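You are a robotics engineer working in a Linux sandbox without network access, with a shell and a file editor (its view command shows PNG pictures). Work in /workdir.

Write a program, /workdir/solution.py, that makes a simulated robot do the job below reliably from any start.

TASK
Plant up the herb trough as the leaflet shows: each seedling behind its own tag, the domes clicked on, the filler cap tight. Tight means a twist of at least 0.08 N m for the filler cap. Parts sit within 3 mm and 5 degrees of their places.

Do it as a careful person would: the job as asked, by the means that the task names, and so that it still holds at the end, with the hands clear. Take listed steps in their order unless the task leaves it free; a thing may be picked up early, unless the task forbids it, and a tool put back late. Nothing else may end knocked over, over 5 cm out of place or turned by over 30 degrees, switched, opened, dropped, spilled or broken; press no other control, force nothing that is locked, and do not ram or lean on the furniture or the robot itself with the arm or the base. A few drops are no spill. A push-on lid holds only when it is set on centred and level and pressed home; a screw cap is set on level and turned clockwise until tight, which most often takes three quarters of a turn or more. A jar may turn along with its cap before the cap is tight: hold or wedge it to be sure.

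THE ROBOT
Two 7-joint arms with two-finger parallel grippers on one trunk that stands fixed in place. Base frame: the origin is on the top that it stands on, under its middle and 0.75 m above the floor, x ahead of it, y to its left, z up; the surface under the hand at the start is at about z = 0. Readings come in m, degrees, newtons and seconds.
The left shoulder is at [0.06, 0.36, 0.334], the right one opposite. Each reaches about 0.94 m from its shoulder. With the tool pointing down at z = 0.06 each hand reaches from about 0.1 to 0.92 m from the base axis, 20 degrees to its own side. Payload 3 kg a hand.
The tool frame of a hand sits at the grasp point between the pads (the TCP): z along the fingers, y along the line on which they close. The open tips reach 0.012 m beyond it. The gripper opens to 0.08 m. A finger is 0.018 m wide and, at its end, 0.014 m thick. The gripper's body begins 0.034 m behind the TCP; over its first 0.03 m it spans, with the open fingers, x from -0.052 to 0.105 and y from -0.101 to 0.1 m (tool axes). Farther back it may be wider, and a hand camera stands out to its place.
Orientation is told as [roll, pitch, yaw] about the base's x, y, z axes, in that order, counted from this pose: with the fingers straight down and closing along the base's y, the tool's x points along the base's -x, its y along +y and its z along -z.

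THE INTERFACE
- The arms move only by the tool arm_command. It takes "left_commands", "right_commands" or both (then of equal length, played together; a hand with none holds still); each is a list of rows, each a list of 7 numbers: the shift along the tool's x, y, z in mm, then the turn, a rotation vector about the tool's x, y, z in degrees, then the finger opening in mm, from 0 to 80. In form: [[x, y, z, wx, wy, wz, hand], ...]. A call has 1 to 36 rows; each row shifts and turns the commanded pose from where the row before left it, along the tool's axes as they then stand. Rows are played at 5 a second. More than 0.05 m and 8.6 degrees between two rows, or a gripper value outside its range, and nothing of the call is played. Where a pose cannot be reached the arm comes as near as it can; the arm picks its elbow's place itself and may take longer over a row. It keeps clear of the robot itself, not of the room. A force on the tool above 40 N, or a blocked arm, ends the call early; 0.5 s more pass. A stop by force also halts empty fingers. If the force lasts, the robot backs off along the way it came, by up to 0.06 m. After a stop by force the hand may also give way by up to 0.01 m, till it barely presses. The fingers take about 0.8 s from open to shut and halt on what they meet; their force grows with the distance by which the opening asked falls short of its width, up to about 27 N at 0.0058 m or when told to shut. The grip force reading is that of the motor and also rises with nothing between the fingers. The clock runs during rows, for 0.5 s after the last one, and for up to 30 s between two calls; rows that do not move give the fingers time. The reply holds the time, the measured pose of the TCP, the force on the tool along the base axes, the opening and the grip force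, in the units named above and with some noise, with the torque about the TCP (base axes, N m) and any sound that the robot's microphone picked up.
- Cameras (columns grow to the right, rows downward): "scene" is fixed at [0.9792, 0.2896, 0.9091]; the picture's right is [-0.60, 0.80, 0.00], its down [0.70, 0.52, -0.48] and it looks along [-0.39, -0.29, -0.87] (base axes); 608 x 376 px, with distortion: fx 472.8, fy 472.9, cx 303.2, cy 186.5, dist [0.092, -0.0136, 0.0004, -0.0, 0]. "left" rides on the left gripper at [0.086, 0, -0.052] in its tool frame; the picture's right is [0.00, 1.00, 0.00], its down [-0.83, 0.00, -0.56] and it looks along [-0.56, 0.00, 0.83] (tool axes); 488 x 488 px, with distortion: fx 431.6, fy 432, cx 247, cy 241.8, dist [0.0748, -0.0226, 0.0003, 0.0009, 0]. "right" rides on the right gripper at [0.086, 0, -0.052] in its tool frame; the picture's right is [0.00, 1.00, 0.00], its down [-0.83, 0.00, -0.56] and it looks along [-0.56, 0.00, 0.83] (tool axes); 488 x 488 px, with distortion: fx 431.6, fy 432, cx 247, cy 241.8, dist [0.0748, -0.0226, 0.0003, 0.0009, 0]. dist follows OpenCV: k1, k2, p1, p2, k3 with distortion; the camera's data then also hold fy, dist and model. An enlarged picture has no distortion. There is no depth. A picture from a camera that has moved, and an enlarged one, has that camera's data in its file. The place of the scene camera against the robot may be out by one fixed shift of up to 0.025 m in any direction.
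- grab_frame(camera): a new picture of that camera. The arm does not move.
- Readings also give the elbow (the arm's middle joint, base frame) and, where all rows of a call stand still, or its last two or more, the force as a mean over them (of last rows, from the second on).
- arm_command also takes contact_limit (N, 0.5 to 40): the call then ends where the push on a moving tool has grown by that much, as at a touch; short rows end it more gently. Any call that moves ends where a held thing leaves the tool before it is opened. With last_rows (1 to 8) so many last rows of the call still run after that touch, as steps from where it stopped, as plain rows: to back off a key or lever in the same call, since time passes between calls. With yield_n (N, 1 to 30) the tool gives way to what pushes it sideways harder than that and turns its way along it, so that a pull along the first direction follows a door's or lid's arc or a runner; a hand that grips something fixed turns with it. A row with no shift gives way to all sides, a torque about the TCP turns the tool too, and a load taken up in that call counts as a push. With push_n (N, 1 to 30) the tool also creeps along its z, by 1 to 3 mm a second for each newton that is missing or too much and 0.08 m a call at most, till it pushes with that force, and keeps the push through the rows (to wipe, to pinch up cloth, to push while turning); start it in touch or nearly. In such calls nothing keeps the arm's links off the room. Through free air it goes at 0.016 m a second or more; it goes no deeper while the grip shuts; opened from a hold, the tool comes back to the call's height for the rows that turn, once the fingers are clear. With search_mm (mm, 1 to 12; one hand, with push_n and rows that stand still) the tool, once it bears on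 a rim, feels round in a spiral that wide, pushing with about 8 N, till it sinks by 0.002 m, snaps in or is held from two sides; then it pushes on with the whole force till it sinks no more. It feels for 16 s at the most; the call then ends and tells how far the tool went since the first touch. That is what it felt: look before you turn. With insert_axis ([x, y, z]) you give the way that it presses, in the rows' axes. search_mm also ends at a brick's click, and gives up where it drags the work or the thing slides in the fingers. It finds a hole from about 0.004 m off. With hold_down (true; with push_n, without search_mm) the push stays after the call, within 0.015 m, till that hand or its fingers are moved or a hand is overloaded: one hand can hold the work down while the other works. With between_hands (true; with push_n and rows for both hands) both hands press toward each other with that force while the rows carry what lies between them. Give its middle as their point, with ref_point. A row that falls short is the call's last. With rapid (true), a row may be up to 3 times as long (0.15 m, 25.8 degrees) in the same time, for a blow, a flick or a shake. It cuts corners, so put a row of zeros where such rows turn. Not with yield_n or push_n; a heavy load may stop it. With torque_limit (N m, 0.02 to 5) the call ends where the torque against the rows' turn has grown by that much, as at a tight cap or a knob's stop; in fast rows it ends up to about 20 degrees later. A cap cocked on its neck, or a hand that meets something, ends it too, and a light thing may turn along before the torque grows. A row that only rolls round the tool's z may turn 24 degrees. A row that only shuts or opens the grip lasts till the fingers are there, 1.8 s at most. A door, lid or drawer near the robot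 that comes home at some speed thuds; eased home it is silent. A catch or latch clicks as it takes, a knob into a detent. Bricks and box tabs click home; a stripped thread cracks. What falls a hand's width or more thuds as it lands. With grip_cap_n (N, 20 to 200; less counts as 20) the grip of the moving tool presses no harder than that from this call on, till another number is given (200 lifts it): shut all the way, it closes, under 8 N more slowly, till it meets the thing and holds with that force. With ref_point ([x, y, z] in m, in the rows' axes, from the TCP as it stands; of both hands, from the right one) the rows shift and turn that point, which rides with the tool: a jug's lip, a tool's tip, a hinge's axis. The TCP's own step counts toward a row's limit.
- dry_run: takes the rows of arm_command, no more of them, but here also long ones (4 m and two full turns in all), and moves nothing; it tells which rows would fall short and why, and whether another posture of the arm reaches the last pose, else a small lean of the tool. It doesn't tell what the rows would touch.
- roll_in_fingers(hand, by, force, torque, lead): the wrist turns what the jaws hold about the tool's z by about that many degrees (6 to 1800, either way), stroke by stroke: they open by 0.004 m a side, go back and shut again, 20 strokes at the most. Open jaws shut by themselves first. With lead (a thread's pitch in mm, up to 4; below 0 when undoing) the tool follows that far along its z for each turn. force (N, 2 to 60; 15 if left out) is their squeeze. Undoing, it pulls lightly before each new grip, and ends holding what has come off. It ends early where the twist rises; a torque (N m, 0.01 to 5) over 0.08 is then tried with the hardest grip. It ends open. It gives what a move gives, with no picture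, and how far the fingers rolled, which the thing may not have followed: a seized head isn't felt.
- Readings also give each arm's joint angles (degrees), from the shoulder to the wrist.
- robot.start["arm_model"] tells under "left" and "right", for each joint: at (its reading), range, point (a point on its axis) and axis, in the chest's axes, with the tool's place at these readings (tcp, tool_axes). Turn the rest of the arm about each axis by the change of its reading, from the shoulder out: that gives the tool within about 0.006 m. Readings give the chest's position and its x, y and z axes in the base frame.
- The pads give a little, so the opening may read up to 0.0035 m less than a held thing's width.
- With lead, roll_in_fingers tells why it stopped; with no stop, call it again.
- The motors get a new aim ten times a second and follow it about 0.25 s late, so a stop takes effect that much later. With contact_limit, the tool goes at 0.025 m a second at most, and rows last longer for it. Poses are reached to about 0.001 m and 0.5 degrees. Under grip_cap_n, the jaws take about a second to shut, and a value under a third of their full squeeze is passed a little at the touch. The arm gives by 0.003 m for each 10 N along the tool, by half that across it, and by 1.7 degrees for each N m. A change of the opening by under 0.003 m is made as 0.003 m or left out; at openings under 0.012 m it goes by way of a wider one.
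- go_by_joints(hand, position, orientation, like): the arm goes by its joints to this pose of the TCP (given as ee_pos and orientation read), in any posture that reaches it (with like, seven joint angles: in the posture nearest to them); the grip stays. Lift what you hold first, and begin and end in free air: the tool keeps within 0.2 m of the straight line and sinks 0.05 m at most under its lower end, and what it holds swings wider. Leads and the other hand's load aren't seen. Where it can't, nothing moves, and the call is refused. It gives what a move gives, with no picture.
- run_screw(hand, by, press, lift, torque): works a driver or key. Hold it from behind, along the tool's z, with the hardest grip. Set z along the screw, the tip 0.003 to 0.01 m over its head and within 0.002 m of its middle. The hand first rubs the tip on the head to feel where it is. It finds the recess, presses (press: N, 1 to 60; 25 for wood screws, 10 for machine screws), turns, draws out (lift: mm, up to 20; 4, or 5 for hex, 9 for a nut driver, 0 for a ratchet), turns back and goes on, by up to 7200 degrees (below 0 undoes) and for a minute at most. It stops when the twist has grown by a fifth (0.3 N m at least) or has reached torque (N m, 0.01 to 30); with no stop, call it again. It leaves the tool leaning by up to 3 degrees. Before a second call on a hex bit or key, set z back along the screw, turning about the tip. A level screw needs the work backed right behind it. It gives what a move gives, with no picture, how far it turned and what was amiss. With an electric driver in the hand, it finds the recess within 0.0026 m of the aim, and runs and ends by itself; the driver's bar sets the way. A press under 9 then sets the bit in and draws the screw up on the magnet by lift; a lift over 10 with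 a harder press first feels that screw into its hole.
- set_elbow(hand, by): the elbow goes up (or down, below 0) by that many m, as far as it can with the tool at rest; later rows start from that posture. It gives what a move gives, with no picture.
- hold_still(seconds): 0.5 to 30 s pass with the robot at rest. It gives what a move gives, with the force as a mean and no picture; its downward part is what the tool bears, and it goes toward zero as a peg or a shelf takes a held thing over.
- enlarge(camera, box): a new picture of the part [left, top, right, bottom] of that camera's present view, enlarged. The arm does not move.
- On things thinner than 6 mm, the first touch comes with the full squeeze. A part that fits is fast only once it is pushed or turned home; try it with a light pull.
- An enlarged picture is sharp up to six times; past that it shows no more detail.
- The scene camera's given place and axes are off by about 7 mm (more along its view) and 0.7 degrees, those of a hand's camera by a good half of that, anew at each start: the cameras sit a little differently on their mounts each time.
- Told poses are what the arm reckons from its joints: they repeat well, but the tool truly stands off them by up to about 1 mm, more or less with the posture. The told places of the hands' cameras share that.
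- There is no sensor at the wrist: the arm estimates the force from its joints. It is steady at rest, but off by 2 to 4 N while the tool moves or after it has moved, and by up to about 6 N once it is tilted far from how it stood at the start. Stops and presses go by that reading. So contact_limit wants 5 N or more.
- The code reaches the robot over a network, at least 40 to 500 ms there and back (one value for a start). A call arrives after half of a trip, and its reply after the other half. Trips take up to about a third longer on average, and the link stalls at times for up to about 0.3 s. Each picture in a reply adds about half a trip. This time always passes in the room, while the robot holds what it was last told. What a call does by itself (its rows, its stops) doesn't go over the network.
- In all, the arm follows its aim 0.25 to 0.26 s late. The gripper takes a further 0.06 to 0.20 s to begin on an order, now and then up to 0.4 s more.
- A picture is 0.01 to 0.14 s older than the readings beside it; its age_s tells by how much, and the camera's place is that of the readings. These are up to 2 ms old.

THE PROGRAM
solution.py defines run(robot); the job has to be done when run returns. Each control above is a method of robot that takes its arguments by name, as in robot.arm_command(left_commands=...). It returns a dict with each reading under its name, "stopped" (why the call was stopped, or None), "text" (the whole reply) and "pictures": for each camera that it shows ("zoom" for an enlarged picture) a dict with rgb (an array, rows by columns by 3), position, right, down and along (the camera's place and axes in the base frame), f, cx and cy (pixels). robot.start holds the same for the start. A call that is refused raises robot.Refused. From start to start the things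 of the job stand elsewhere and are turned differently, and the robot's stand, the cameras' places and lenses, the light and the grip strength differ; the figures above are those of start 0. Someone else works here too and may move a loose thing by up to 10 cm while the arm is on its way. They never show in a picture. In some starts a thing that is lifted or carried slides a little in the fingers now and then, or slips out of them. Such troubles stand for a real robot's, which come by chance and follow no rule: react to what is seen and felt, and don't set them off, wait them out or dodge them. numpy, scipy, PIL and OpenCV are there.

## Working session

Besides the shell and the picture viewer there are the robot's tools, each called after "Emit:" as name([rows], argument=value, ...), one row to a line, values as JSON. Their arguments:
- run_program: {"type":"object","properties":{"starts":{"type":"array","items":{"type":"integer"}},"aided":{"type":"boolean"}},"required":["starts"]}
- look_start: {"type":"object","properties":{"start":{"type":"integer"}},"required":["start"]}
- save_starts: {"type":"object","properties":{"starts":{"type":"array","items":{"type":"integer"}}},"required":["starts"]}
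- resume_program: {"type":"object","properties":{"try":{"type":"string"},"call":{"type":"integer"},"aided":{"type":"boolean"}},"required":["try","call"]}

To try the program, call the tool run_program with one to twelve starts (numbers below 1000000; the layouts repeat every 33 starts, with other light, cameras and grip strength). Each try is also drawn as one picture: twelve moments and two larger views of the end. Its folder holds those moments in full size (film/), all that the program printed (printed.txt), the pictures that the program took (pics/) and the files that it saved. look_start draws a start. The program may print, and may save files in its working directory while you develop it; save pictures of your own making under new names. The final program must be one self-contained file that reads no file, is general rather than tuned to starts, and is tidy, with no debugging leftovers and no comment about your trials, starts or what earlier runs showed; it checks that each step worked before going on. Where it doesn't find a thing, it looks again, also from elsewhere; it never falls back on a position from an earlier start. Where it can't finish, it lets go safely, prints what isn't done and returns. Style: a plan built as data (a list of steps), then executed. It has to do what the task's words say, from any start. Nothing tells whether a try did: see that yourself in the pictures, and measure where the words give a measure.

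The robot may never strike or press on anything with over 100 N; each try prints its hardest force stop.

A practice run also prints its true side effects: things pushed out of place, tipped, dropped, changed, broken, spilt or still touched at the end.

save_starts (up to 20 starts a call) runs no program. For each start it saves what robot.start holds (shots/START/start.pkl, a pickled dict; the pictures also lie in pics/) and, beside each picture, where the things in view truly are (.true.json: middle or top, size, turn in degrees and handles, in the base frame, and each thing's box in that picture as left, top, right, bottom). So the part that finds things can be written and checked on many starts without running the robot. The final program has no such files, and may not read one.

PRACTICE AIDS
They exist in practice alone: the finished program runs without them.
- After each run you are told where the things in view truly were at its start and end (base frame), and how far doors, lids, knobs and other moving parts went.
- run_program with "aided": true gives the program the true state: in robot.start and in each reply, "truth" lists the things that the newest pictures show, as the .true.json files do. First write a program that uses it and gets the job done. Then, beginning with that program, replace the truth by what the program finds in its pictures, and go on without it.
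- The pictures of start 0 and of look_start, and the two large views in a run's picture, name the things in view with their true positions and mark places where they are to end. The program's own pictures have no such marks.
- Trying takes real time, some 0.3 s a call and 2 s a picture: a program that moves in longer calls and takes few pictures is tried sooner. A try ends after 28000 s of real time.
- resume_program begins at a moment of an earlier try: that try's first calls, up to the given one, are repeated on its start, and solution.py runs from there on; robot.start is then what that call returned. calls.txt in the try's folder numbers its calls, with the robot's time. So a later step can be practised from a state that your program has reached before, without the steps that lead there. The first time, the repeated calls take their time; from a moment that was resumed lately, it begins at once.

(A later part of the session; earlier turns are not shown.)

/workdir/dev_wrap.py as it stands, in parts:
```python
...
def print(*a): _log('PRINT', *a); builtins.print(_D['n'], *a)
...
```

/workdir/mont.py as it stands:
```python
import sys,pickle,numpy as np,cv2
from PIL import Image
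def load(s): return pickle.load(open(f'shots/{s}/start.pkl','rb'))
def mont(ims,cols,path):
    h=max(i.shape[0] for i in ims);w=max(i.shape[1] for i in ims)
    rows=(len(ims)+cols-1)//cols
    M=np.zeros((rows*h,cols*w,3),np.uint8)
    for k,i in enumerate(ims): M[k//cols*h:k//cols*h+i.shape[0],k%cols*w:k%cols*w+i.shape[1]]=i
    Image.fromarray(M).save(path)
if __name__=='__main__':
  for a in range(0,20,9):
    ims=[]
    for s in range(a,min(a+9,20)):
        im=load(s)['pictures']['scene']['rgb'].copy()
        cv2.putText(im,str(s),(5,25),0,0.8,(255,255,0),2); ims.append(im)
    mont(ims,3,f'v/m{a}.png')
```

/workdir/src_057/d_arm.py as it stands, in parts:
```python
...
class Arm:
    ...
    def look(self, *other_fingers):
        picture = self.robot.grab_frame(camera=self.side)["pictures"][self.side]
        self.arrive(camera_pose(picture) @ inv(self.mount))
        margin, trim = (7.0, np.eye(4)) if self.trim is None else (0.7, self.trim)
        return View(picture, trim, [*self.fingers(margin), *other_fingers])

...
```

Emit:
run_program(starts=[668320,667818,481157,137134,143134,2058,942416,5901,226621,836673,233130])

```text
start 668320: the program ran to its end; ended at 903 s after 432 calls; force stops 0; side effects: none; picture: runs/057_start668320/film.png
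truly, at the start (base frame, m): herb trough middle [0.514, -0.045, 0.031], turned 88.0 degrees; pot deck middle [0.514, -0.406, 0.025], turned 178.0 degrees; wick pot middle [0.667, -0.04, 0.027], turned -71.0 degrees; basil seedling middle [0.531, 0.282, 0.036], turned 88.0 degrees; basil tag middle [0.614, 0.365, 0.025], turned 88.0 degrees; wick pot middle [0.517, -0.3, 0.032], turned 88.0 degrees; chive seedling middle [0.534, 0.367, 0.038], turned 88.0 degrees; chive tag middle [0.609, 0.195, 0.025], turned 88.0 degrees; wick pot middle [0.402, -0.295, 0.032], turned -42.0 degrees; red kale seedling middle [0.529, 0.197, 0.035], turned 88.0 degrees; red kale tag middle [0.611, 0.28, 0.025], turned 88.0 degrees; clear dome middle [0.43, 0.18, 0.034], turned -78.0 degrees; clear dome middle [0.436, 0.285, 0.047], turned 88.0 degrees; clear dome middle [0.439, 0.37, 0.047], turned 88.0 degrees; parts tray middle [0.521, 0.283, 0.012], turned 88.0 degrees; folded shorts middle [0.548, 0.679, 0.024], turned 89.0 degrees
truly, at the end (base frame, m): herb trough middle [0.514, -0.045, 0.031], turned 88.0 degrees; pot deck middle [0.515, -0.046, 0.067], turned 88.0 degrees; wick pot middle [0.503, -0.135, 0.048], turned -46.0 degrees; basil seedling middle [0.503, -0.134, 0.079], turned 51.0 degrees; basil tag middle [0.549, -0.137, 0.07], turned 88.0 degrees; wick pot middle [0.506, -0.064, 0.048], turned 107.0 degrees; chive seedling middle [0.506, -0.065, 0.081], turned 139.0 degrees; chive tag middle [0.552, -0.067, 0.07], turned 88.0 degrees; wick pot middle [0.508, 0.004, 0.048], turned 32.0 degrees; red kale seedling middle [0.508, 0.003, 0.078], turned 94.0 degrees; red kale tag middle [0.555, 0.003, 0.07], turned 89.0 degrees; filler cap middle [0.511, 0.063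, 0.069], turned -88.0 degrees; clear dome middle [0.508, 0.004, 0.105], turned -126.0 degrees; clear dome middle [0.503, -0.135, 0.105], turned 30.0 degrees; clear dome middle [0.506, -0.064, 0.105], turned -13.0 degrees; orange walking shorts middle [0.272, 0.651, 0.028], its own corners (two of the hem, then the upper outer ends) [[0.236, 0.676, 0.001], [0.241, 0.581, 0.001], [0.226, 0.569, 0.044], [0.208, 0.696, 0.011]], the middle of its top edge [0.261, 0.569, 0.051], 22% lying open
dome: the dome is not where it was
All done.

start 667818: the program ran to its end; ended at 794 s after 400 calls; force stops 0; side effects: none; picture: runs/057_start667818/film.png
truly, at the start (base frame, m): herb trough middle [0.469, 0.014, 0.031], turned 91.0 degrees; pot deck middle [0.592, -0.394, 0.025], turned -177.0 degrees; wick pot middle [0.663, -0.235, 0.032], turned -167.0 degrees; basil seedling middle [0.503, 0.349, 0.036], turned 101.0 degrees; basil tag middle [0.565, 0.448, 0.025], turned 101.0 degrees; wick pot middle [0.546, -0.264, 0.032], turned 93.0 degrees; chive seedling middle [0.486, 0.432, 0.038], turned 101.0 degrees; chive tag middle [0.598, 0.281, 0.025], turned 101.0 degrees; wick pot middle [0.31, -0.337, 0.027], turned -95.0 degrees; red kale seedling middle [0.512, 0.279, 0.035], turned 61.0 degrees; red kale tag middle [0.581, 0.364, 0.025], turned 101.0 degrees; filler cap middle [0.542, -0.195, 0.013], turned 93.0 degrees; clear dome middle [0.426, 0.247, 0.047], turned 101.0 degrees; clear dome middle [0.41, 0.331, 0.047], turned 101.0 degrees; clear dome middle [0.393, 0.414, 0.047], turned 101.0 degrees; parts tray middle [0.493, 0.347, 0.012], turned 101.0 degrees
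truly, at the end (base frame, m): herb trough middle [0.469, 0.014, 0.031], turned 90.0 degrees; pot deck middle [0.468, 0.014, 0.067], turned 90.0 degrees; wick pot middle [0.46, -0.006, 0.048], turned -150.0 degrees; basil seedling middle [0.461, -0.076, 0.079], turned 41.0 degrees; basil tag middle [0.507, -0.076, 0.07], turned 90.0 degrees; wick pot middle [0.461, -0.076, 0.048], turned 46.0 degrees; chive seedling middle [0.461, -0.005, 0.081], turned 143.0 degrees; chive tag middle [0.507, -0.006, 0.07], turned 90.0 degrees; wick pot middle [0.46, 0.064, 0.048], turned 2.0 degrees; red kale seedling middle [0.46, 0.064, 0.078], turned 138.0 degrees; red kale tag middle [0.506, 0.064, 0.07], turned 91.0 degrees; filler cap middle [0.46, 0.122, 0.069], turned -133.0 degrees; clear dome middle [0.461, -0.076, 0.105], turned 7.0 degrees; clear dome middle [0.46, -0.006, 0.105], turned -43.0 degrees; clear dome middle [0.46, 0.064, 0.105], turned 24.0 degrees; folded shorts middle [0.465, 0.723, 0.024], turned 95.0 degrees
All done.

start 481157: the program ran to its end; ended at 859 s after 389 calls; force stops 0; side effects: none; picture: runs/057_start481157/film.png
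truly, at the start (base frame, m): herb trough middle [0.526, -0.058, 0.031], turned 76.0 degrees; pot deck middle [0.466, -0.509, 0.023], turned -178.0 degrees; wick pot middle [0.416, -0.342, 0.032], turned -125.0 degrees; basil seedling middle [0.583, 0.267, 0.036], turned 85.0 degrees; basil tag middle [0.67, 0.345, 0.025], turned 85.0 degrees; wick pot middle [0.504, -0.338, 0.032], turned 89.0 degrees; chive seedling middle [0.602, 0.357, 0.038], turned 142.0 degrees; chive tag middle [0.655, 0.176, 0.025], turned 85.0 degrees; wick pot middle [0.713, -0.105, 0.027], turned 128.0 degrees; red kale seedling middle [0.575, 0.183, 0.035], turned 85.0 degrees; red kale tag middle [0.663, 0.26, 0.025], turned 85.0 degrees; filler cap middle [0.505, -0.269, 0.013], turned 89.0 degrees; clear dome middle [0.481, 0.191, 0.047], turned 85.0 degrees; clear dome middle [0.488, 0.276, 0.047], turned 85.0 degrees; clear dome middle [0.496, 0.36, 0.047], turned 85.0 degrees; parts tray middle [0.573, 0.268, 0.012], turned 85.0 degrees
truly, at the end (base frame, m): herb trough middle [0.526, -0.058, 0.031], turned 76.0 degrees; pot deck middle [0.526, -0.058, 0.067], turned 77.0 degrees; wick pot middle [0.53, -0.008, 0.048], turned -138.0 degrees; basil seedling middle [0.497, -0.143, 0.079], turned 67.0 degrees; basil tag middle [0.543, -0.155, 0.07], turned 77.0 degrees; wick pot middle [0.514, -0.075, 0.048], turned -178.0 degrees; chive seedling middle [0.514, -0.074, 0.081], turned -163.0 degrees; chive tag middle [0.559, -0.087, 0.07], turned 77.0 degrees; wick pot middle [0.497, -0.143, 0.048], turned 154.0 degrees; red kale seedling middle [0.529, -0.007, 0.078], turned 156.0 degrees; red kale tag middle [0.575, -0.018, 0.07], turned 76.0 degrees; filler cap middle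 [0.543, 0.049, 0.069], turned -81.0 degrees; clear dome middle [0.497, -0.143, 0.105], turned 59.0 degrees; clear dome middle [0.514, -0.075, 0.105], turned 79.0 degrees; clear dome middle [0.53, -0.008, 0.105], turned 80.0 degrees; orange walking shorts middle [0.342, 0.636, 0.028], its own corners (two of the hem, then the upper outer ends) [[0.308, 0.663, 0.001], [0.306, 0.569, 0.001], [0.291, 0.557, 0.044], [0.282, 0.685, 0.011]], the middle of its top edge [0.325, 0.555, 0.051], 22% lying open
pot: the pot is not where it was
All done.

start 137134: the program ran to its end; ended at 958 s after 441 calls; force stops 0; side effects: none; picture: runs/057_start137134/film.png
truly, at the start (base frame, m): herb trough middle [0.522, -0.03, 0.031], turned 85.0 degrees; pot deck middle [0.458, -0.463, 0.024], turned 151.0 degrees; wick pot middle [0.618, -0.264, 0.032], turned -73.0 degrees; basil seedling middle [0.537, 0.271, 0.036], turned 88.0 degrees; basil tag middle [0.621, 0.353, 0.025], turned 88.0 degrees; wick pot middle [0.529, -0.306, 0.032], turned 90.0 degrees; chive seedling middle [0.553, 0.358, 0.038], turned -74.0 degrees; chive tag middle [0.614, 0.183, 0.025], turned 88.0 degrees; wick pot middle [0.452, -0.229, 0.032], turned 89.0 degrees; red kale seedling middle [0.553, 0.17, 0.035], turned -131.0 degrees; red kale tag middle [0.617, 0.268, 0.025], turned 88.0 degrees; filler cap middle [0.529, -0.237, 0.013], turned 90.0 degrees; clear dome middle [0.434, 0.188, 0.034], turned 135.0 degrees; clear dome middle [0.443, 0.275, 0.047], turned 88.0 degrees; clear dome middle [0.446, 0.36, 0.047], turned 88.0 degrees; parts tray middle [0.527, 0.272, 0.012], turned 88.0 degrees
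truly, at the end (base frame, m): herb trough middle [0.524, -0.03, 0.031], turned 84.0 degrees; pot deck middle [0.524, -0.031, 0.067], turned 85.0 degrees; wick pot middle [0.514, -0.05, 0.048], turned -68.0 degrees; basil seedling middle [0.508, -0.119, 0.079], turned 18.0 degrees; basil tag middle [0.554, -0.124, 0.07], turned 85.0 degrees; wick pot middle [0.52, 0.02, 0.048], turned 161.0 degrees; chive seedling middle [0.514, -0.049, 0.081], turned -12.0 degrees; chive tag middle [0.56, -0.054, 0.07], turned 85.0 degrees; wick pot middle [0.507, -0.12, 0.048], turned 113.0 degrees; red kale seedling middle [0.52, 0.02, 0.078], turned -137.0 degrees; red kale tag middle [0.567, 0.015, 0.07], turned 85.0 degrees; filler cap middle [0.526, 0.077, 0.069], turned -109.0 degrees; clear dome middle [0.52, 0.02, 0.105], turned -139.0 degrees; clear dome middle [0.507, -0.12, 0.105], turned 118.0 degrees; clear dome middle [0.514, -0.05, 0.105], turned -5.0 degrees; orange walking shorts middle [0.266, 0.644, 0.028], its own corners (two of the hem, then the upper outer ends) [[0.229, 0.668, 0.001], [0.235, 0.573, 0.001], [0.221, 0.561, 0.044], [0.201, 0.687, 0.011]], the middle of its top edge [0.255, 0.561, 0.051], 22% lying open
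All done.

start 143134: the program ran to its end; ended at 863 s after 416 calls; force stops 0; side effects: none; picture: runs/057_start143134/film.png
truly, at the start (base frame, m): herb trough middle [0.552, -0.233, 0.031], turned 99.0 degrees; pot deck middle [0.54, -0.651, 0.025], turned -179.0 degrees; wick pot middle [0.666, -0.444, 0.032], turned 135.0 degrees; basil seedling middle [0.563, 0.082, 0.036], turned 88.0 degrees; basil tag middle [0.647, 0.164, 0.025], turned 88.0 degrees; wick pot middle [0.555, -0.509, 0.032], turned 88.0 degrees; chive seedling middle [0.567, 0.167, 0.038], turned 88.0 degrees; chive tag middle [0.639, -0.006, 0.025], turned 88.0 degrees; wick pot middle [0.438, -0.478, 0.032], turned 129.0 degrees; red kale seedling middle [0.559, -0.003, 0.035], turned 88.0 degrees; red kale tag middle [0.643, 0.079, 0.025], turned 88.0 degrees; filler cap middle [0.557, -0.44, 0.013], turned 88.0 degrees; clear dome middle [0.464, 0.001, 0.047], turned 88.0 degrees; clear dome middle [0.468, 0.086, 0.047], turned 88.0 degrees; clear dome middle [0.472, 0.171, 0.047], turned 88.0 degrees; herb trough leaflet middle [0.259, -0.262, 0.133], turned 87.0 degrees
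truly, at the end (base frame, m): herb trough middle [0.552, -0.233, 0.031], turned 99.0 degrees; pot deck middle [0.552, -0.234, 0.067], turned 99.0 degrees; wick pot middle [0.558, -0.324, 0.048], turned 150.0 degrees; basil seedling middle [0.557, -0.325, 0.079], turned 14.0 degrees; basil tag middle [0.604, -0.317, 0.07], turned 99.0 degrees; wick pot middle [0.536, -0.185, 0.048], turned 128.0 degrees; chive seedling middle [0.546, -0.256, 0.081], turned -16.0 degrees; chive tag middle [0.593, -0.247, 0.07], turned 99.0 degrees; wick pot middle [0.547, -0.255, 0.048], turned -161.0 degrees; red kale seedling middle [0.536, -0.186, 0.078], turned 30.0 degrees; red kale tag middle [0.582, -0.178, 0.07], turned 99.0 degrees; filler cap middle [0.527, -0.128, 0.069], turned -74.0 degrees; clear dome middle [0.558, -0.324, 0.105], turned 44.0 degrees; clear dome middle [0.547, -0.255, 0.105], turned 69.0 degrees; clear dome middle [0.536, -0.185, 0.105], turned 97.0 degrees; orange walking shorts middle [0.29, 0.445, 0.028], its own corners (two of the hem, then the upper outer ends) [[0.254, 0.47, 0.001], [0.259, 0.375, 0.001], [0.245, 0.363, 0.044], [0.226, 0.49, 0.011]], the middle of its top edge [0.279, 0.362, 0.051], 22% lying open
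All done.

start 2058: the program ran to its end; ended at 838 s after 391 calls; force stops 0; side effects: none; picture: runs/057_start2058/film.png
truly, at the start (base frame, m): herb trough middle [0.503, -0.052, 0.031], turned 80.0 degrees; pot deck middle [0.407, -0.454, 0.025], turned -179.0 degrees; wick pot middle [0.581, -0.338, 0.032], turned 84.0 degrees; basil seedling middle [0.536, 0.293, 0.036], turned 83.0 degrees; basil tag middle [0.626, 0.367, 0.025], turned 83.0 degrees; wick pot middle [0.492, -0.329, 0.032], turned 84.0 degrees; chive seedling middle [0.562, 0.373, 0.038], turned 173.0 degrees; chive tag middle [0.605, 0.199, 0.025], turned 83.0 degrees; wick pot middle [0.641, -0.13, 0.027], turned 162.0 degrees; red kale seedling middle [0.526, 0.208, 0.035], turned 83.0 degrees; red kale tag middle [0.615, 0.283, 0.025], turned 83.0 degrees; filler cap middle [0.499, -0.26, 0.013], turned 84.0 degrees; clear dome middle [0.431, 0.22, 0.047], turned 83.0 degrees; clear dome middle [0.442, 0.304, 0.047], turned 83.0 degrees; clear dome middle [0.452, 0.389, 0.047], turned 83.0 degrees; parts tray middle [0.526, 0.294, 0.012], turned 83.0 degrees
truly, at the end (base frame, m): herb trough middle [0.504, -0.052, 0.031], turned 79.0 degrees; pot deck middle [0.504, -0.053, 0.067], turned 79.0 degrees; wick pot middle [0.505, -0.002, 0.048], turned 145.0 degrees; basil seedling middle [0.48, -0.139, 0.079], turned 41.0 degrees; basil tag middle [0.525, -0.149, 0.07], turned 79.0 degrees; wick pot middle [0.492, -0.071, 0.048], turned 151.0 degrees; chive seedling middle [0.491, -0.071, 0.081], turned -131.0 degrees; chive tag middle [0.538, -0.08, 0.07], turned 79.0 degrees; wick pot middle [0.479, -0.139, 0.048], turned -176.0 degrees;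 red kale seedling middle [0.506, -0.003, 0.078], turned 174.0 degrees; red kale tag middle [0.551, -0.011, 0.07], turned 80.0 degrees; filler cap middle [0.517, 0.055, 0.069], turned -90.0 degrees; clear dome middle [0.479, -0.139, 0.105], turned 93.0 degrees; clear dome middle [0.492, -0.071, 0.105], turned -28.0 degrees; clear dome middle [0.505, -0.002, 0.105], turned -6.0 degrees; orange walking shorts middle [0.303, 0.646, 0.028], its own corners (two of the hem, then the upper outer ends) [[0.268, 0.673, 0.001], [0.267, 0.578, 0.001], [0.252, 0.567, 0.044], [0.242, 0.695, 0.011]], the middle of its top edge [0.286, 0.564, 0.051], 22% lying open
All done.

start 942416: the program ran to its end; ended at 912 s after 406 calls; force stops 0; side effects: none; picture: runs/057_start942416/film.png
truly, at the start (base frame, m): herb trough middle [0.494, -0.006, 0.031], turned 97.0 degrees; pot deck middle [0.473, -0.361, 0.024], turned -83.0 degrees; wick pot middle [0.68, -0.277, 0.032], turned -96.0 degrees; basil seedling middle [0.498, 0.299, 0.036], turned 93.0 degrees; basil tag middle [0.575, 0.388, 0.025], turned 93.0 degrees; wick pot middle [0.567, -0.268, 0.032], turned 97.0 degrees; chive seedling middle [0.495, 0.384, 0.038], turned 93.0 degrees; chive tag middle [0.582, 0.218, 0.025], turned 93.0 degrees; wick pot middle [0.372, -0.133, 0.027], turned -108.0 degrees; red kale seedling middle [0.502, 0.214, 0.035], turned 93.0 degrees; red kale tag middle [0.578, 0.303, 0.025], turned 93.0 degrees; filler cap middle [0.558, -0.2, 0.013], turned 97.0 degrees; clear dome middle [0.407, 0.21, 0.047], turned 93.0 degrees; clear dome middle [0.403, 0.295, 0.047], turned 93.0 degrees; clear dome middle [0.4, 0.38, 0.047], turned 93.0 degrees; parts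 tray middle [0.488, 0.299, 0.012], turned 93.0 degrees
truly, at the end (base frame, m): herb trough middle [0.494, -0.006, 0.031], turned 97.0 degrees; pot deck middle [0.494, -0.006, 0.067], turned 97.0 degrees; wick pot middle [0.479, 0.043, 0.048], turned -79.0 degrees; basil seedling middle [0.498, -0.095, 0.079], turned 30.0 degrees; basil tag middle [0.543, -0.091, 0.07], turned 97.0 degrees; wick pot middle [0.488, -0.026, 0.048], turned 111.0 degrees; chive seedling middle [0.488, -0.025, 0.081], turned 151.0 degrees; chive tag middle [0.534, -0.022, 0.07], turned 97.0 degrees; wick pot middle [0.498, -0.096, 0.048], turned -59.0 degrees; red kale seedling middle [0.479, 0.043, 0.078], turned 168.0 degrees; red kale tag middle [0.525, 0.048, 0.07], turned 97.0 degrees; filler cap middle [0.473, 0.1, 0.069], turned -71.0 degrees; clear dome middle [0.497, -0.096, 0.105], turned 136.0 degrees; clear dome middle [0.488, -0.026, 0.105], turned 11.0 degrees; clear dome middle [0.479, 0.043, 0.105], turned 11.0 degrees; folded shorts middle [0.435, 0.703, 0.024], turned 98.0 degrees
pot: the pot is not where it was
All done.

start 5901: the program ran to its end; ended at 1043 s after 486 calls; force stops 0; side effects: none; picture: runs/057_start5901/film.png
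truly, at the start (base frame, m): herb trough middle [0.498, 0.043, 0.031], turned 94.0 degrees; pot deck middle [0.426, -0.356, 0.024], turned -8.0 degrees; wick pot middle [0.412, -0.21, 0.032], turned 176.0 degrees; basil seedling middle [0.489, 0.363, 0.036], turned 98.0 degrees; basil tag middle [0.556, 0.458, 0.025], turned 98.0 degrees; wick pot middle [0.524, -0.227, 0.032], turned 93.0 degrees; chive seedling middle [0.477, 0.447, 0.038], turned 98.0 degrees; chive tag middle [0.58, 0.289, 0.025], turned 98.0 degrees; wick pot middle [0.615, -0.151, 0.032], turned 95.0 degrees; red kale seedling middle [0.484, 0.285, 0.035], turned -11.0 degrees; red kale tag middle [0.568, 0.374, 0.025], turned 98.0 degrees; filler cap middle [0.52, -0.158, 0.013], turned 93.0 degrees; clear dome middle [0.406, 0.265, 0.047], turned 98.0 degrees; clear dome middle [0.395, 0.349, 0.047], turned 98.0 degrees; clear dome middle [0.383, 0.434, 0.047], turned 98.0 degrees; parts tray middle [0.479, 0.361, 0.012], turned 98.0 degrees
truly, at the end (base frame, m): herb trough middle [0.497, 0.043, 0.031], turned 94.0 degrees; pot deck middle [0.497, 0.042, 0.067], turned 95.0 degrees; wick pot middle [0.491, 0.022, 0.048], turned -107.0 degrees; basil seedling middle [0.496, -0.047, 0.079], turned 49.0 degrees; basil tag middle [0.542, -0.045, 0.07], turned 94.0 degrees; wick pot middle [0.485, 0.092, 0.048], turned 112.0 degrees; chive seedling middle [0.49, 0.022, 0.081], turned 148.0 degrees; chive tag middle [0.537, 0.025, 0.07], turned 95.0 degrees; wick pot middle [0.496, -0.048, 0.048], turned 101.0 degrees; red kale seedling middle [0.485, 0.092, 0.078], turned 71.0 degrees; red kale tag middle [0.532, 0.095, 0.07], turned 94.0 degrees; filler cap middle [0.481, 0.15,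 0.069], turned 128.0 degrees; clear dome middle [0.496, -0.048, 0.105], turned -2.0 degrees; clear dome middle [0.491, 0.022, 0.105], turned 75.0 degrees; clear dome middle [0.485, 0.092, 0.105], turned 26.0 degrees; folded shorts middle [0.434, 0.745, 0.024], turned 97.0 degrees
chive seedling: the chive seedling has slipped out of the fingers
chive tag: the chive tag has slipped out of the fingers
dome: the dome is not where it was
All done.

start 226621: the program ran to its end; ended at 879 s after 415 calls; force stops 0; side effects: none; picture: runs/057_start226621/film.png
truly, at the start (base frame, m): herb trough middle [0.556, -0.093, 0.031], turned 87.0 degrees; pot deck middle [0.623, -0.528, 0.024], turned 171.0 degrees; wick pot middle [0.722, -0.229, 0.027], turned -58.0 degrees; basil seedling middle [0.56, 0.242, 0.036], turned 105.0 degrees; basil tag middle [0.616, 0.344, 0.025], turned 105.0 degrees; wick pot middle [0.564, -0.375, 0.032], turned 102.0 degrees; chive seedling middle [0.54, 0.305, 0.038], turned -130.0 degrees; chive tag middle [0.659, 0.18, 0.025], turned 105.0 degrees; wick pot middle [0.452, -0.408, 0.032], turned 161.0 degrees; red kale seedling middle [0.594, 0.146, 0.035], turned -3.0 degrees; red kale tag middle [0.637, 0.262, 0.025], turned 105.0 degrees; filler cap middle [0.549, -0.307, 0.013], turned 102.0 degrees; clear dome middle [0.489, 0.135, 0.047], turned 105.0 degrees; clear dome middle [0.468, 0.218, 0.047], turned 105.0 degrees; clear dome middle [0.446, 0.3, 0.047], turned 105.0 degrees; folded shorts middle [0.535, 0.612, 0.024], turned 93.0 degrees
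truly, at the end (base frame, m): herb trough middle [0.556, -0.093, 0.031], turned 87.0 degrees; pot deck middle [0.555, -0.093, 0.067], turned 88.0 degrees; wick pot middle [0.543, -0.182, 0.048], turned -35.0 degrees; basil seedling middle [0.543, -0.182, 0.079], turned 97.0 degrees; basil tag middle [0.59, -0.184, 0.07], turned 87.0 degrees; wick pot middle [0.546, -0.112, 0.048], turned 112.0 degrees; chive seedling middle [0.546, -0.112, 0.081], turned -47.0 degrees; chive tag middle [0.593, -0.114, 0.07], turned 87.0 degrees; wick pot middle [0.549, -0.042, 0.048], turned -145.0 degrees; red kale seedling middle [0.549, -0.042, 0.078], turned 65.0 degrees; red kale tag middle [0.596, -0.045, 0.07], turned 87.0 degrees; filler cap middle [0.552, 0.016, 0.069], turned -64.0 degrees; clear dome middle [0.543, -0.182, 0.105], turned 142.0 degrees; clear dome middle [0.546, -0.112, 0.105], turned 83.0 degrees; clear dome middle [0.549, -0.042, 0.105], turned 22.0 degrees; orange walking shorts middle [0.261, 0.567, 0.028], its own corners (two of the hem, then the upper outer ends) [[0.223, 0.589, 0.001], [0.234, 0.495, 0.001], [0.22, 0.481, 0.044], [0.194, 0.607, 0.011]], the middle of its top edge [0.254, 0.483, 0.051], 22% lying open
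All done.

start 836673: the program ran to its end; ended at 751 s after 374 calls; force stops 0; side effects: none; picture: runs/057_start836673/film.png
truly, at the start (base frame, m): herb trough middle [0.513, -0.056, 0.031], turned 90.0 degrees; pot deck middle [0.468, -0.448, 0.025], turned 7.0 degrees; wick pot middle [0.671, -0.445, 0.032], turned -52.0 degrees; basil seedling middle [0.564, 0.257, 0.036], turned 88.0 degrees; basil tag middle [0.648, 0.339, 0.025], turned 88.0 degrees; wick pot middle [0.545, -0.343, 0.032], turned 93.0 degrees; chive seedling middle [0.568, 0.342, 0.038], turned 88.0 degrees; chive tag middle [0.641, 0.169, 0.025], turned 88.0 degrees; wick pot middle [0.445, -0.29, 0.032], turned -59.0 degrees; red kale seedling middle [0.559, 0.158, 0.035], turned 0.0 degrees; red kale tag middle [0.644, 0.254, 0.025], turned 88.0 degrees; filler cap middle [0.535, -0.269, 0.013], turned -92.0 degrees; clear dome middle [0.466, 0.176, 0.047], turned 88.0 degrees; clear dome middle [0.469, 0.261, 0.047], turned 88.0 degrees; clear dome middle [0.473, 0.346, 0.047], turned 88.0 degrees; herb trough leaflet middle [0.257, -0.054, 0.133], turned 85.0 degrees
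truly, at the end (base frame, m): herb trough middle [0.513, -0.057, 0.031], turned 90.0 degrees; pot deck middle [0.512, -0.056, 0.067], turned 90.0 degrees; wick pot middle [0.503, -0.006, 0.048], turned -23.0 degrees; basil seedling middle [0.503, -0.147, 0.079], turned 68.0 degrees; basil tag middle [0.549, -0.147, 0.07], turned 90.0 degrees; wick pot middle [0.503, -0.076, 0.048], turned 107.0 degrees; chive seedling middle [0.503, -0.076, 0.081], turned 137.0 degrees; chive tag middle [0.55, -0.077, 0.07], turned 90.0 degrees; wick pot middle [0.503, -0.147, 0.048], turned 16.0 degrees; red kale seedling middle [0.503, -0.006, 0.078], turned -24.0 degrees; red kale tag middle [0.55, -0.007, 0.07], turned 90.0 degrees; filler cap middle [0.504, 0.052, 0.069], turned 108.0 degrees; clear dome middle [0.503, -0.147, 0.105], turned 84.0 degrees; clear dome middle [0.503, -0.076, 0.105], turned 101.0 degrees; clear dome middle [0.503, -0.006, 0.105], turned 93.0 degrees; orange walking shorts middle [0.276, 0.617, 0.028], its own corners (two of the hem, then the upper outer ends) [[0.239, 0.64, 0.001], [0.247, 0.546, 0.001], [0.233, 0.533, 0.044], [0.211, 0.659, 0.011]], the middle of its top edge [0.267, 0.533, 0.051], 22% lying open
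All done.

start 233130: the program ran to its end; ended at 1088 s after 445 calls; force stops 0; side effects: none; picture: runs/057_start233130/film.png
truly, at the start (base frame, m): herb trough middle [0.518, -0.046, 0.031], turned 85.0 degrees; pot deck middle [0.49, -0.428, 0.025], turned 173.0 degrees; wick pot middle [0.64, -0.077, 0.027], turned -20.0 degrees; basil seedling middle [0.563, 0.25, 0.036], turned 81.0 degrees; basil tag middle [0.655, 0.322, 0.025], turned 81.0 degrees; wick pot middle [0.502, -0.322, 0.032], turned 83.0 degrees; chive seedling middle [0.576, 0.334, 0.038], turned 81.0 degrees; chive tag middle [0.629, 0.154, 0.025], turned 81.0 degrees; wick pot middle [0.294, -0.393, 0.027], turned -83.0 degrees; red kale seedling middle [0.55, 0.166, 0.035], turned 81.0 degrees; red kale tag middle [0.642, 0.238, 0.025], turned 81.0 degrees; filler cap middle [0.51, -0.254, 0.013], turned 83.0 degrees; clear dome middle [0.435, 0.189, 0.034], turned 124.0 degrees; clear dome middle [0.469, 0.264, 0.047], turned 81.0 degrees; clear dome middle [0.483, 0.348, 0.047], turned 81.0 degrees; parts tray middle [0.553, 0.251, 0.012], turned 81.0 degrees
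truly, at the end (base frame, m): herb trough middle [0.518, -0.046, 0.031], turned 85.0 degrees; pot deck middle [0.517, -0.046, 0.067], turned 85.0 degrees; wick pot middle [0.5, -0.135, 0.048], turned 20.0 degrees; basil seedling middle [0.499, -0.135, 0.079], turned 7.0 degrees; basil tag middle [0.547, -0.139, 0.07], turned 85.0 degrees; wick pot middle [0.507, -0.065, 0.048], turned 123.0 degrees; chive seedling middle [0.507, -0.064, 0.081], turned 132.0 degrees; chive tag middle [0.554, -0.07, 0.07], turned 85.0 degrees; wick pot middle [0.514, 0.004, 0.048], turned 24.0 degrees; red kale seedling middle [0.514, 0.005, 0.078], turned 73.0 degrees; red kale tag middle [0.56, 0.001, 0.07], turned 85.0 degrees; filler cap middle [0.52, 0.063, 0.069], turned -70.0 degrees; clear dome middle [0.514, 0.004, 0.105], turned -140.0 degrees; clear dome middle [0.5, -0.135, 0.105], turned 79.0 degrees; clear dome middle [0.507, -0.065, 0.105], turned -17.0 degrees; orange walking shorts middle [0.327, 0.646, 0.028], its own corners (two of the hem, then the upper outer ends) [[0.292, 0.673, 0.001], [0.29, 0.579, 0.001], [0.274, 0.567, 0.044], [0.266, 0.695, 0.011]], the middle of its top edge [0.308, 0.564, 0.051], 22% lying open
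All done.
```

View /workdir/runs/057_start5901/film.png

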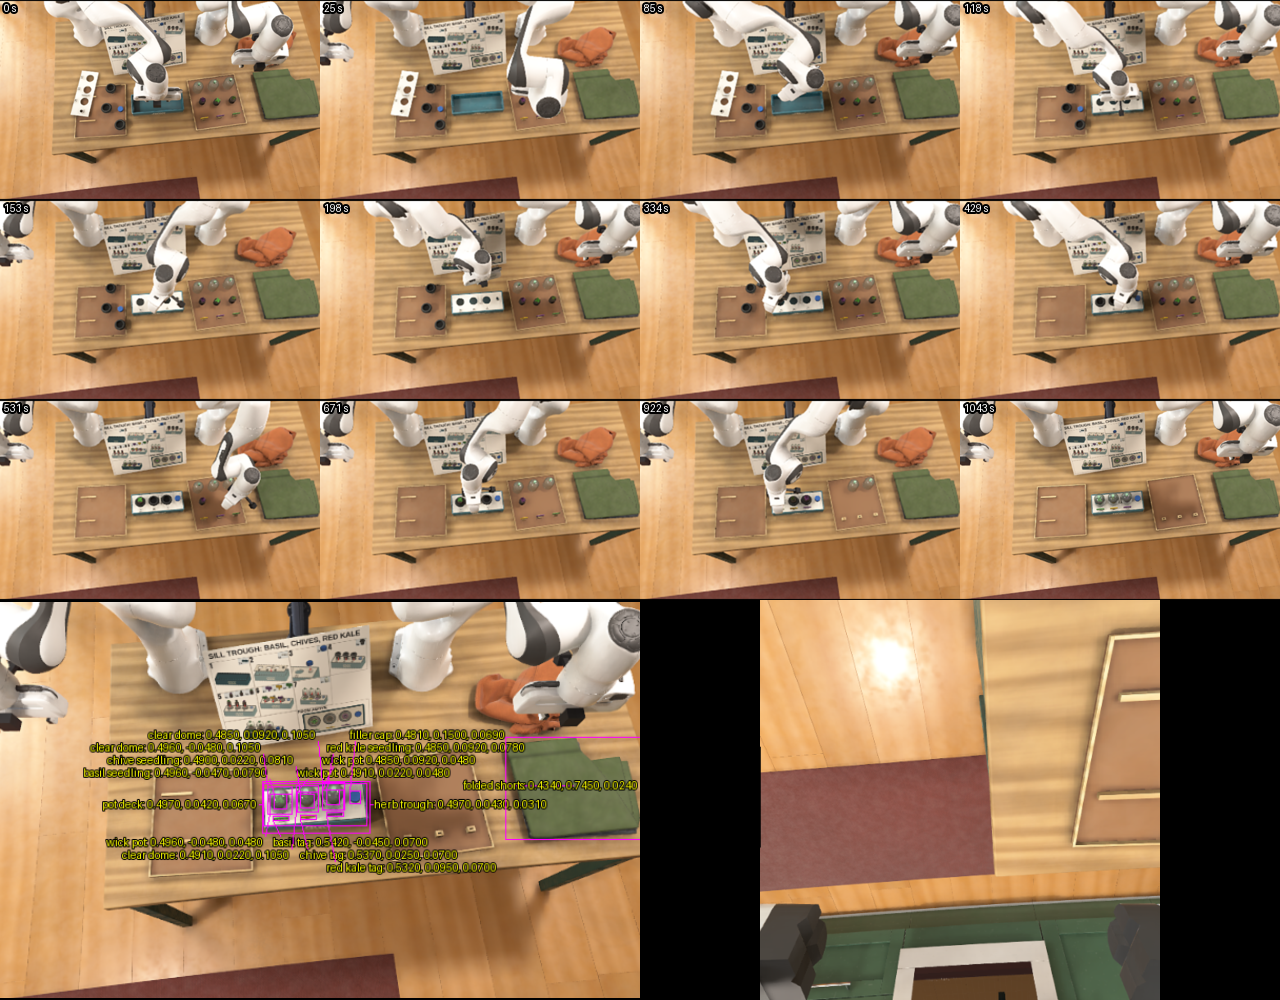

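```bash
cd /workdir; ls runs/057_start5901 | head; df -h . | tail -1
```

```text
calls.txt
film
film.png
pics
printed.txt
solution.py
/dev/vda        252G   15G   67G  18% /
```

```bash
cd /workdir && ls runs/057_start5901/pics | head -4; cat > fm.py <<'E'
"""fm.py run start t0 t1 : pictures of a plain run between two robot times"""
import sys,glob,cv2,re
from mont import mont
d=f'runs/{int(sys.argv[1]):03d}_start{sys.argv[2]}';fs=sorted(f for f in glob.glob(d+'/pics/*.png') if '/000_' not in f)
g=[l.split() for l in open(d+'/calls.txt') if 'grab_frame' in l];print(len(fs),len(g));ims=[]
for f,(n,t,*_) in zip(fs,g):
    if any(float(a)<=float(t)<=float(b) for a,b in zip(sys.argv[3::2],sys.argv[4::2])):
        im=cv2.resize(cv2.imread(f)[...,::-1],(220,220),interpolation=cv2.INTER_AREA);cv2.putText(im,f'{n} {t}s',(3,14),0,.5,(255,255,0),1);ims.append(im)
mont(ims,8,'v/a.png')
E
python fm.py 57 5901 510 600 730 800
```

```text
000_left.json
000_left.png
000_right.json
000_right.png
145 145
```

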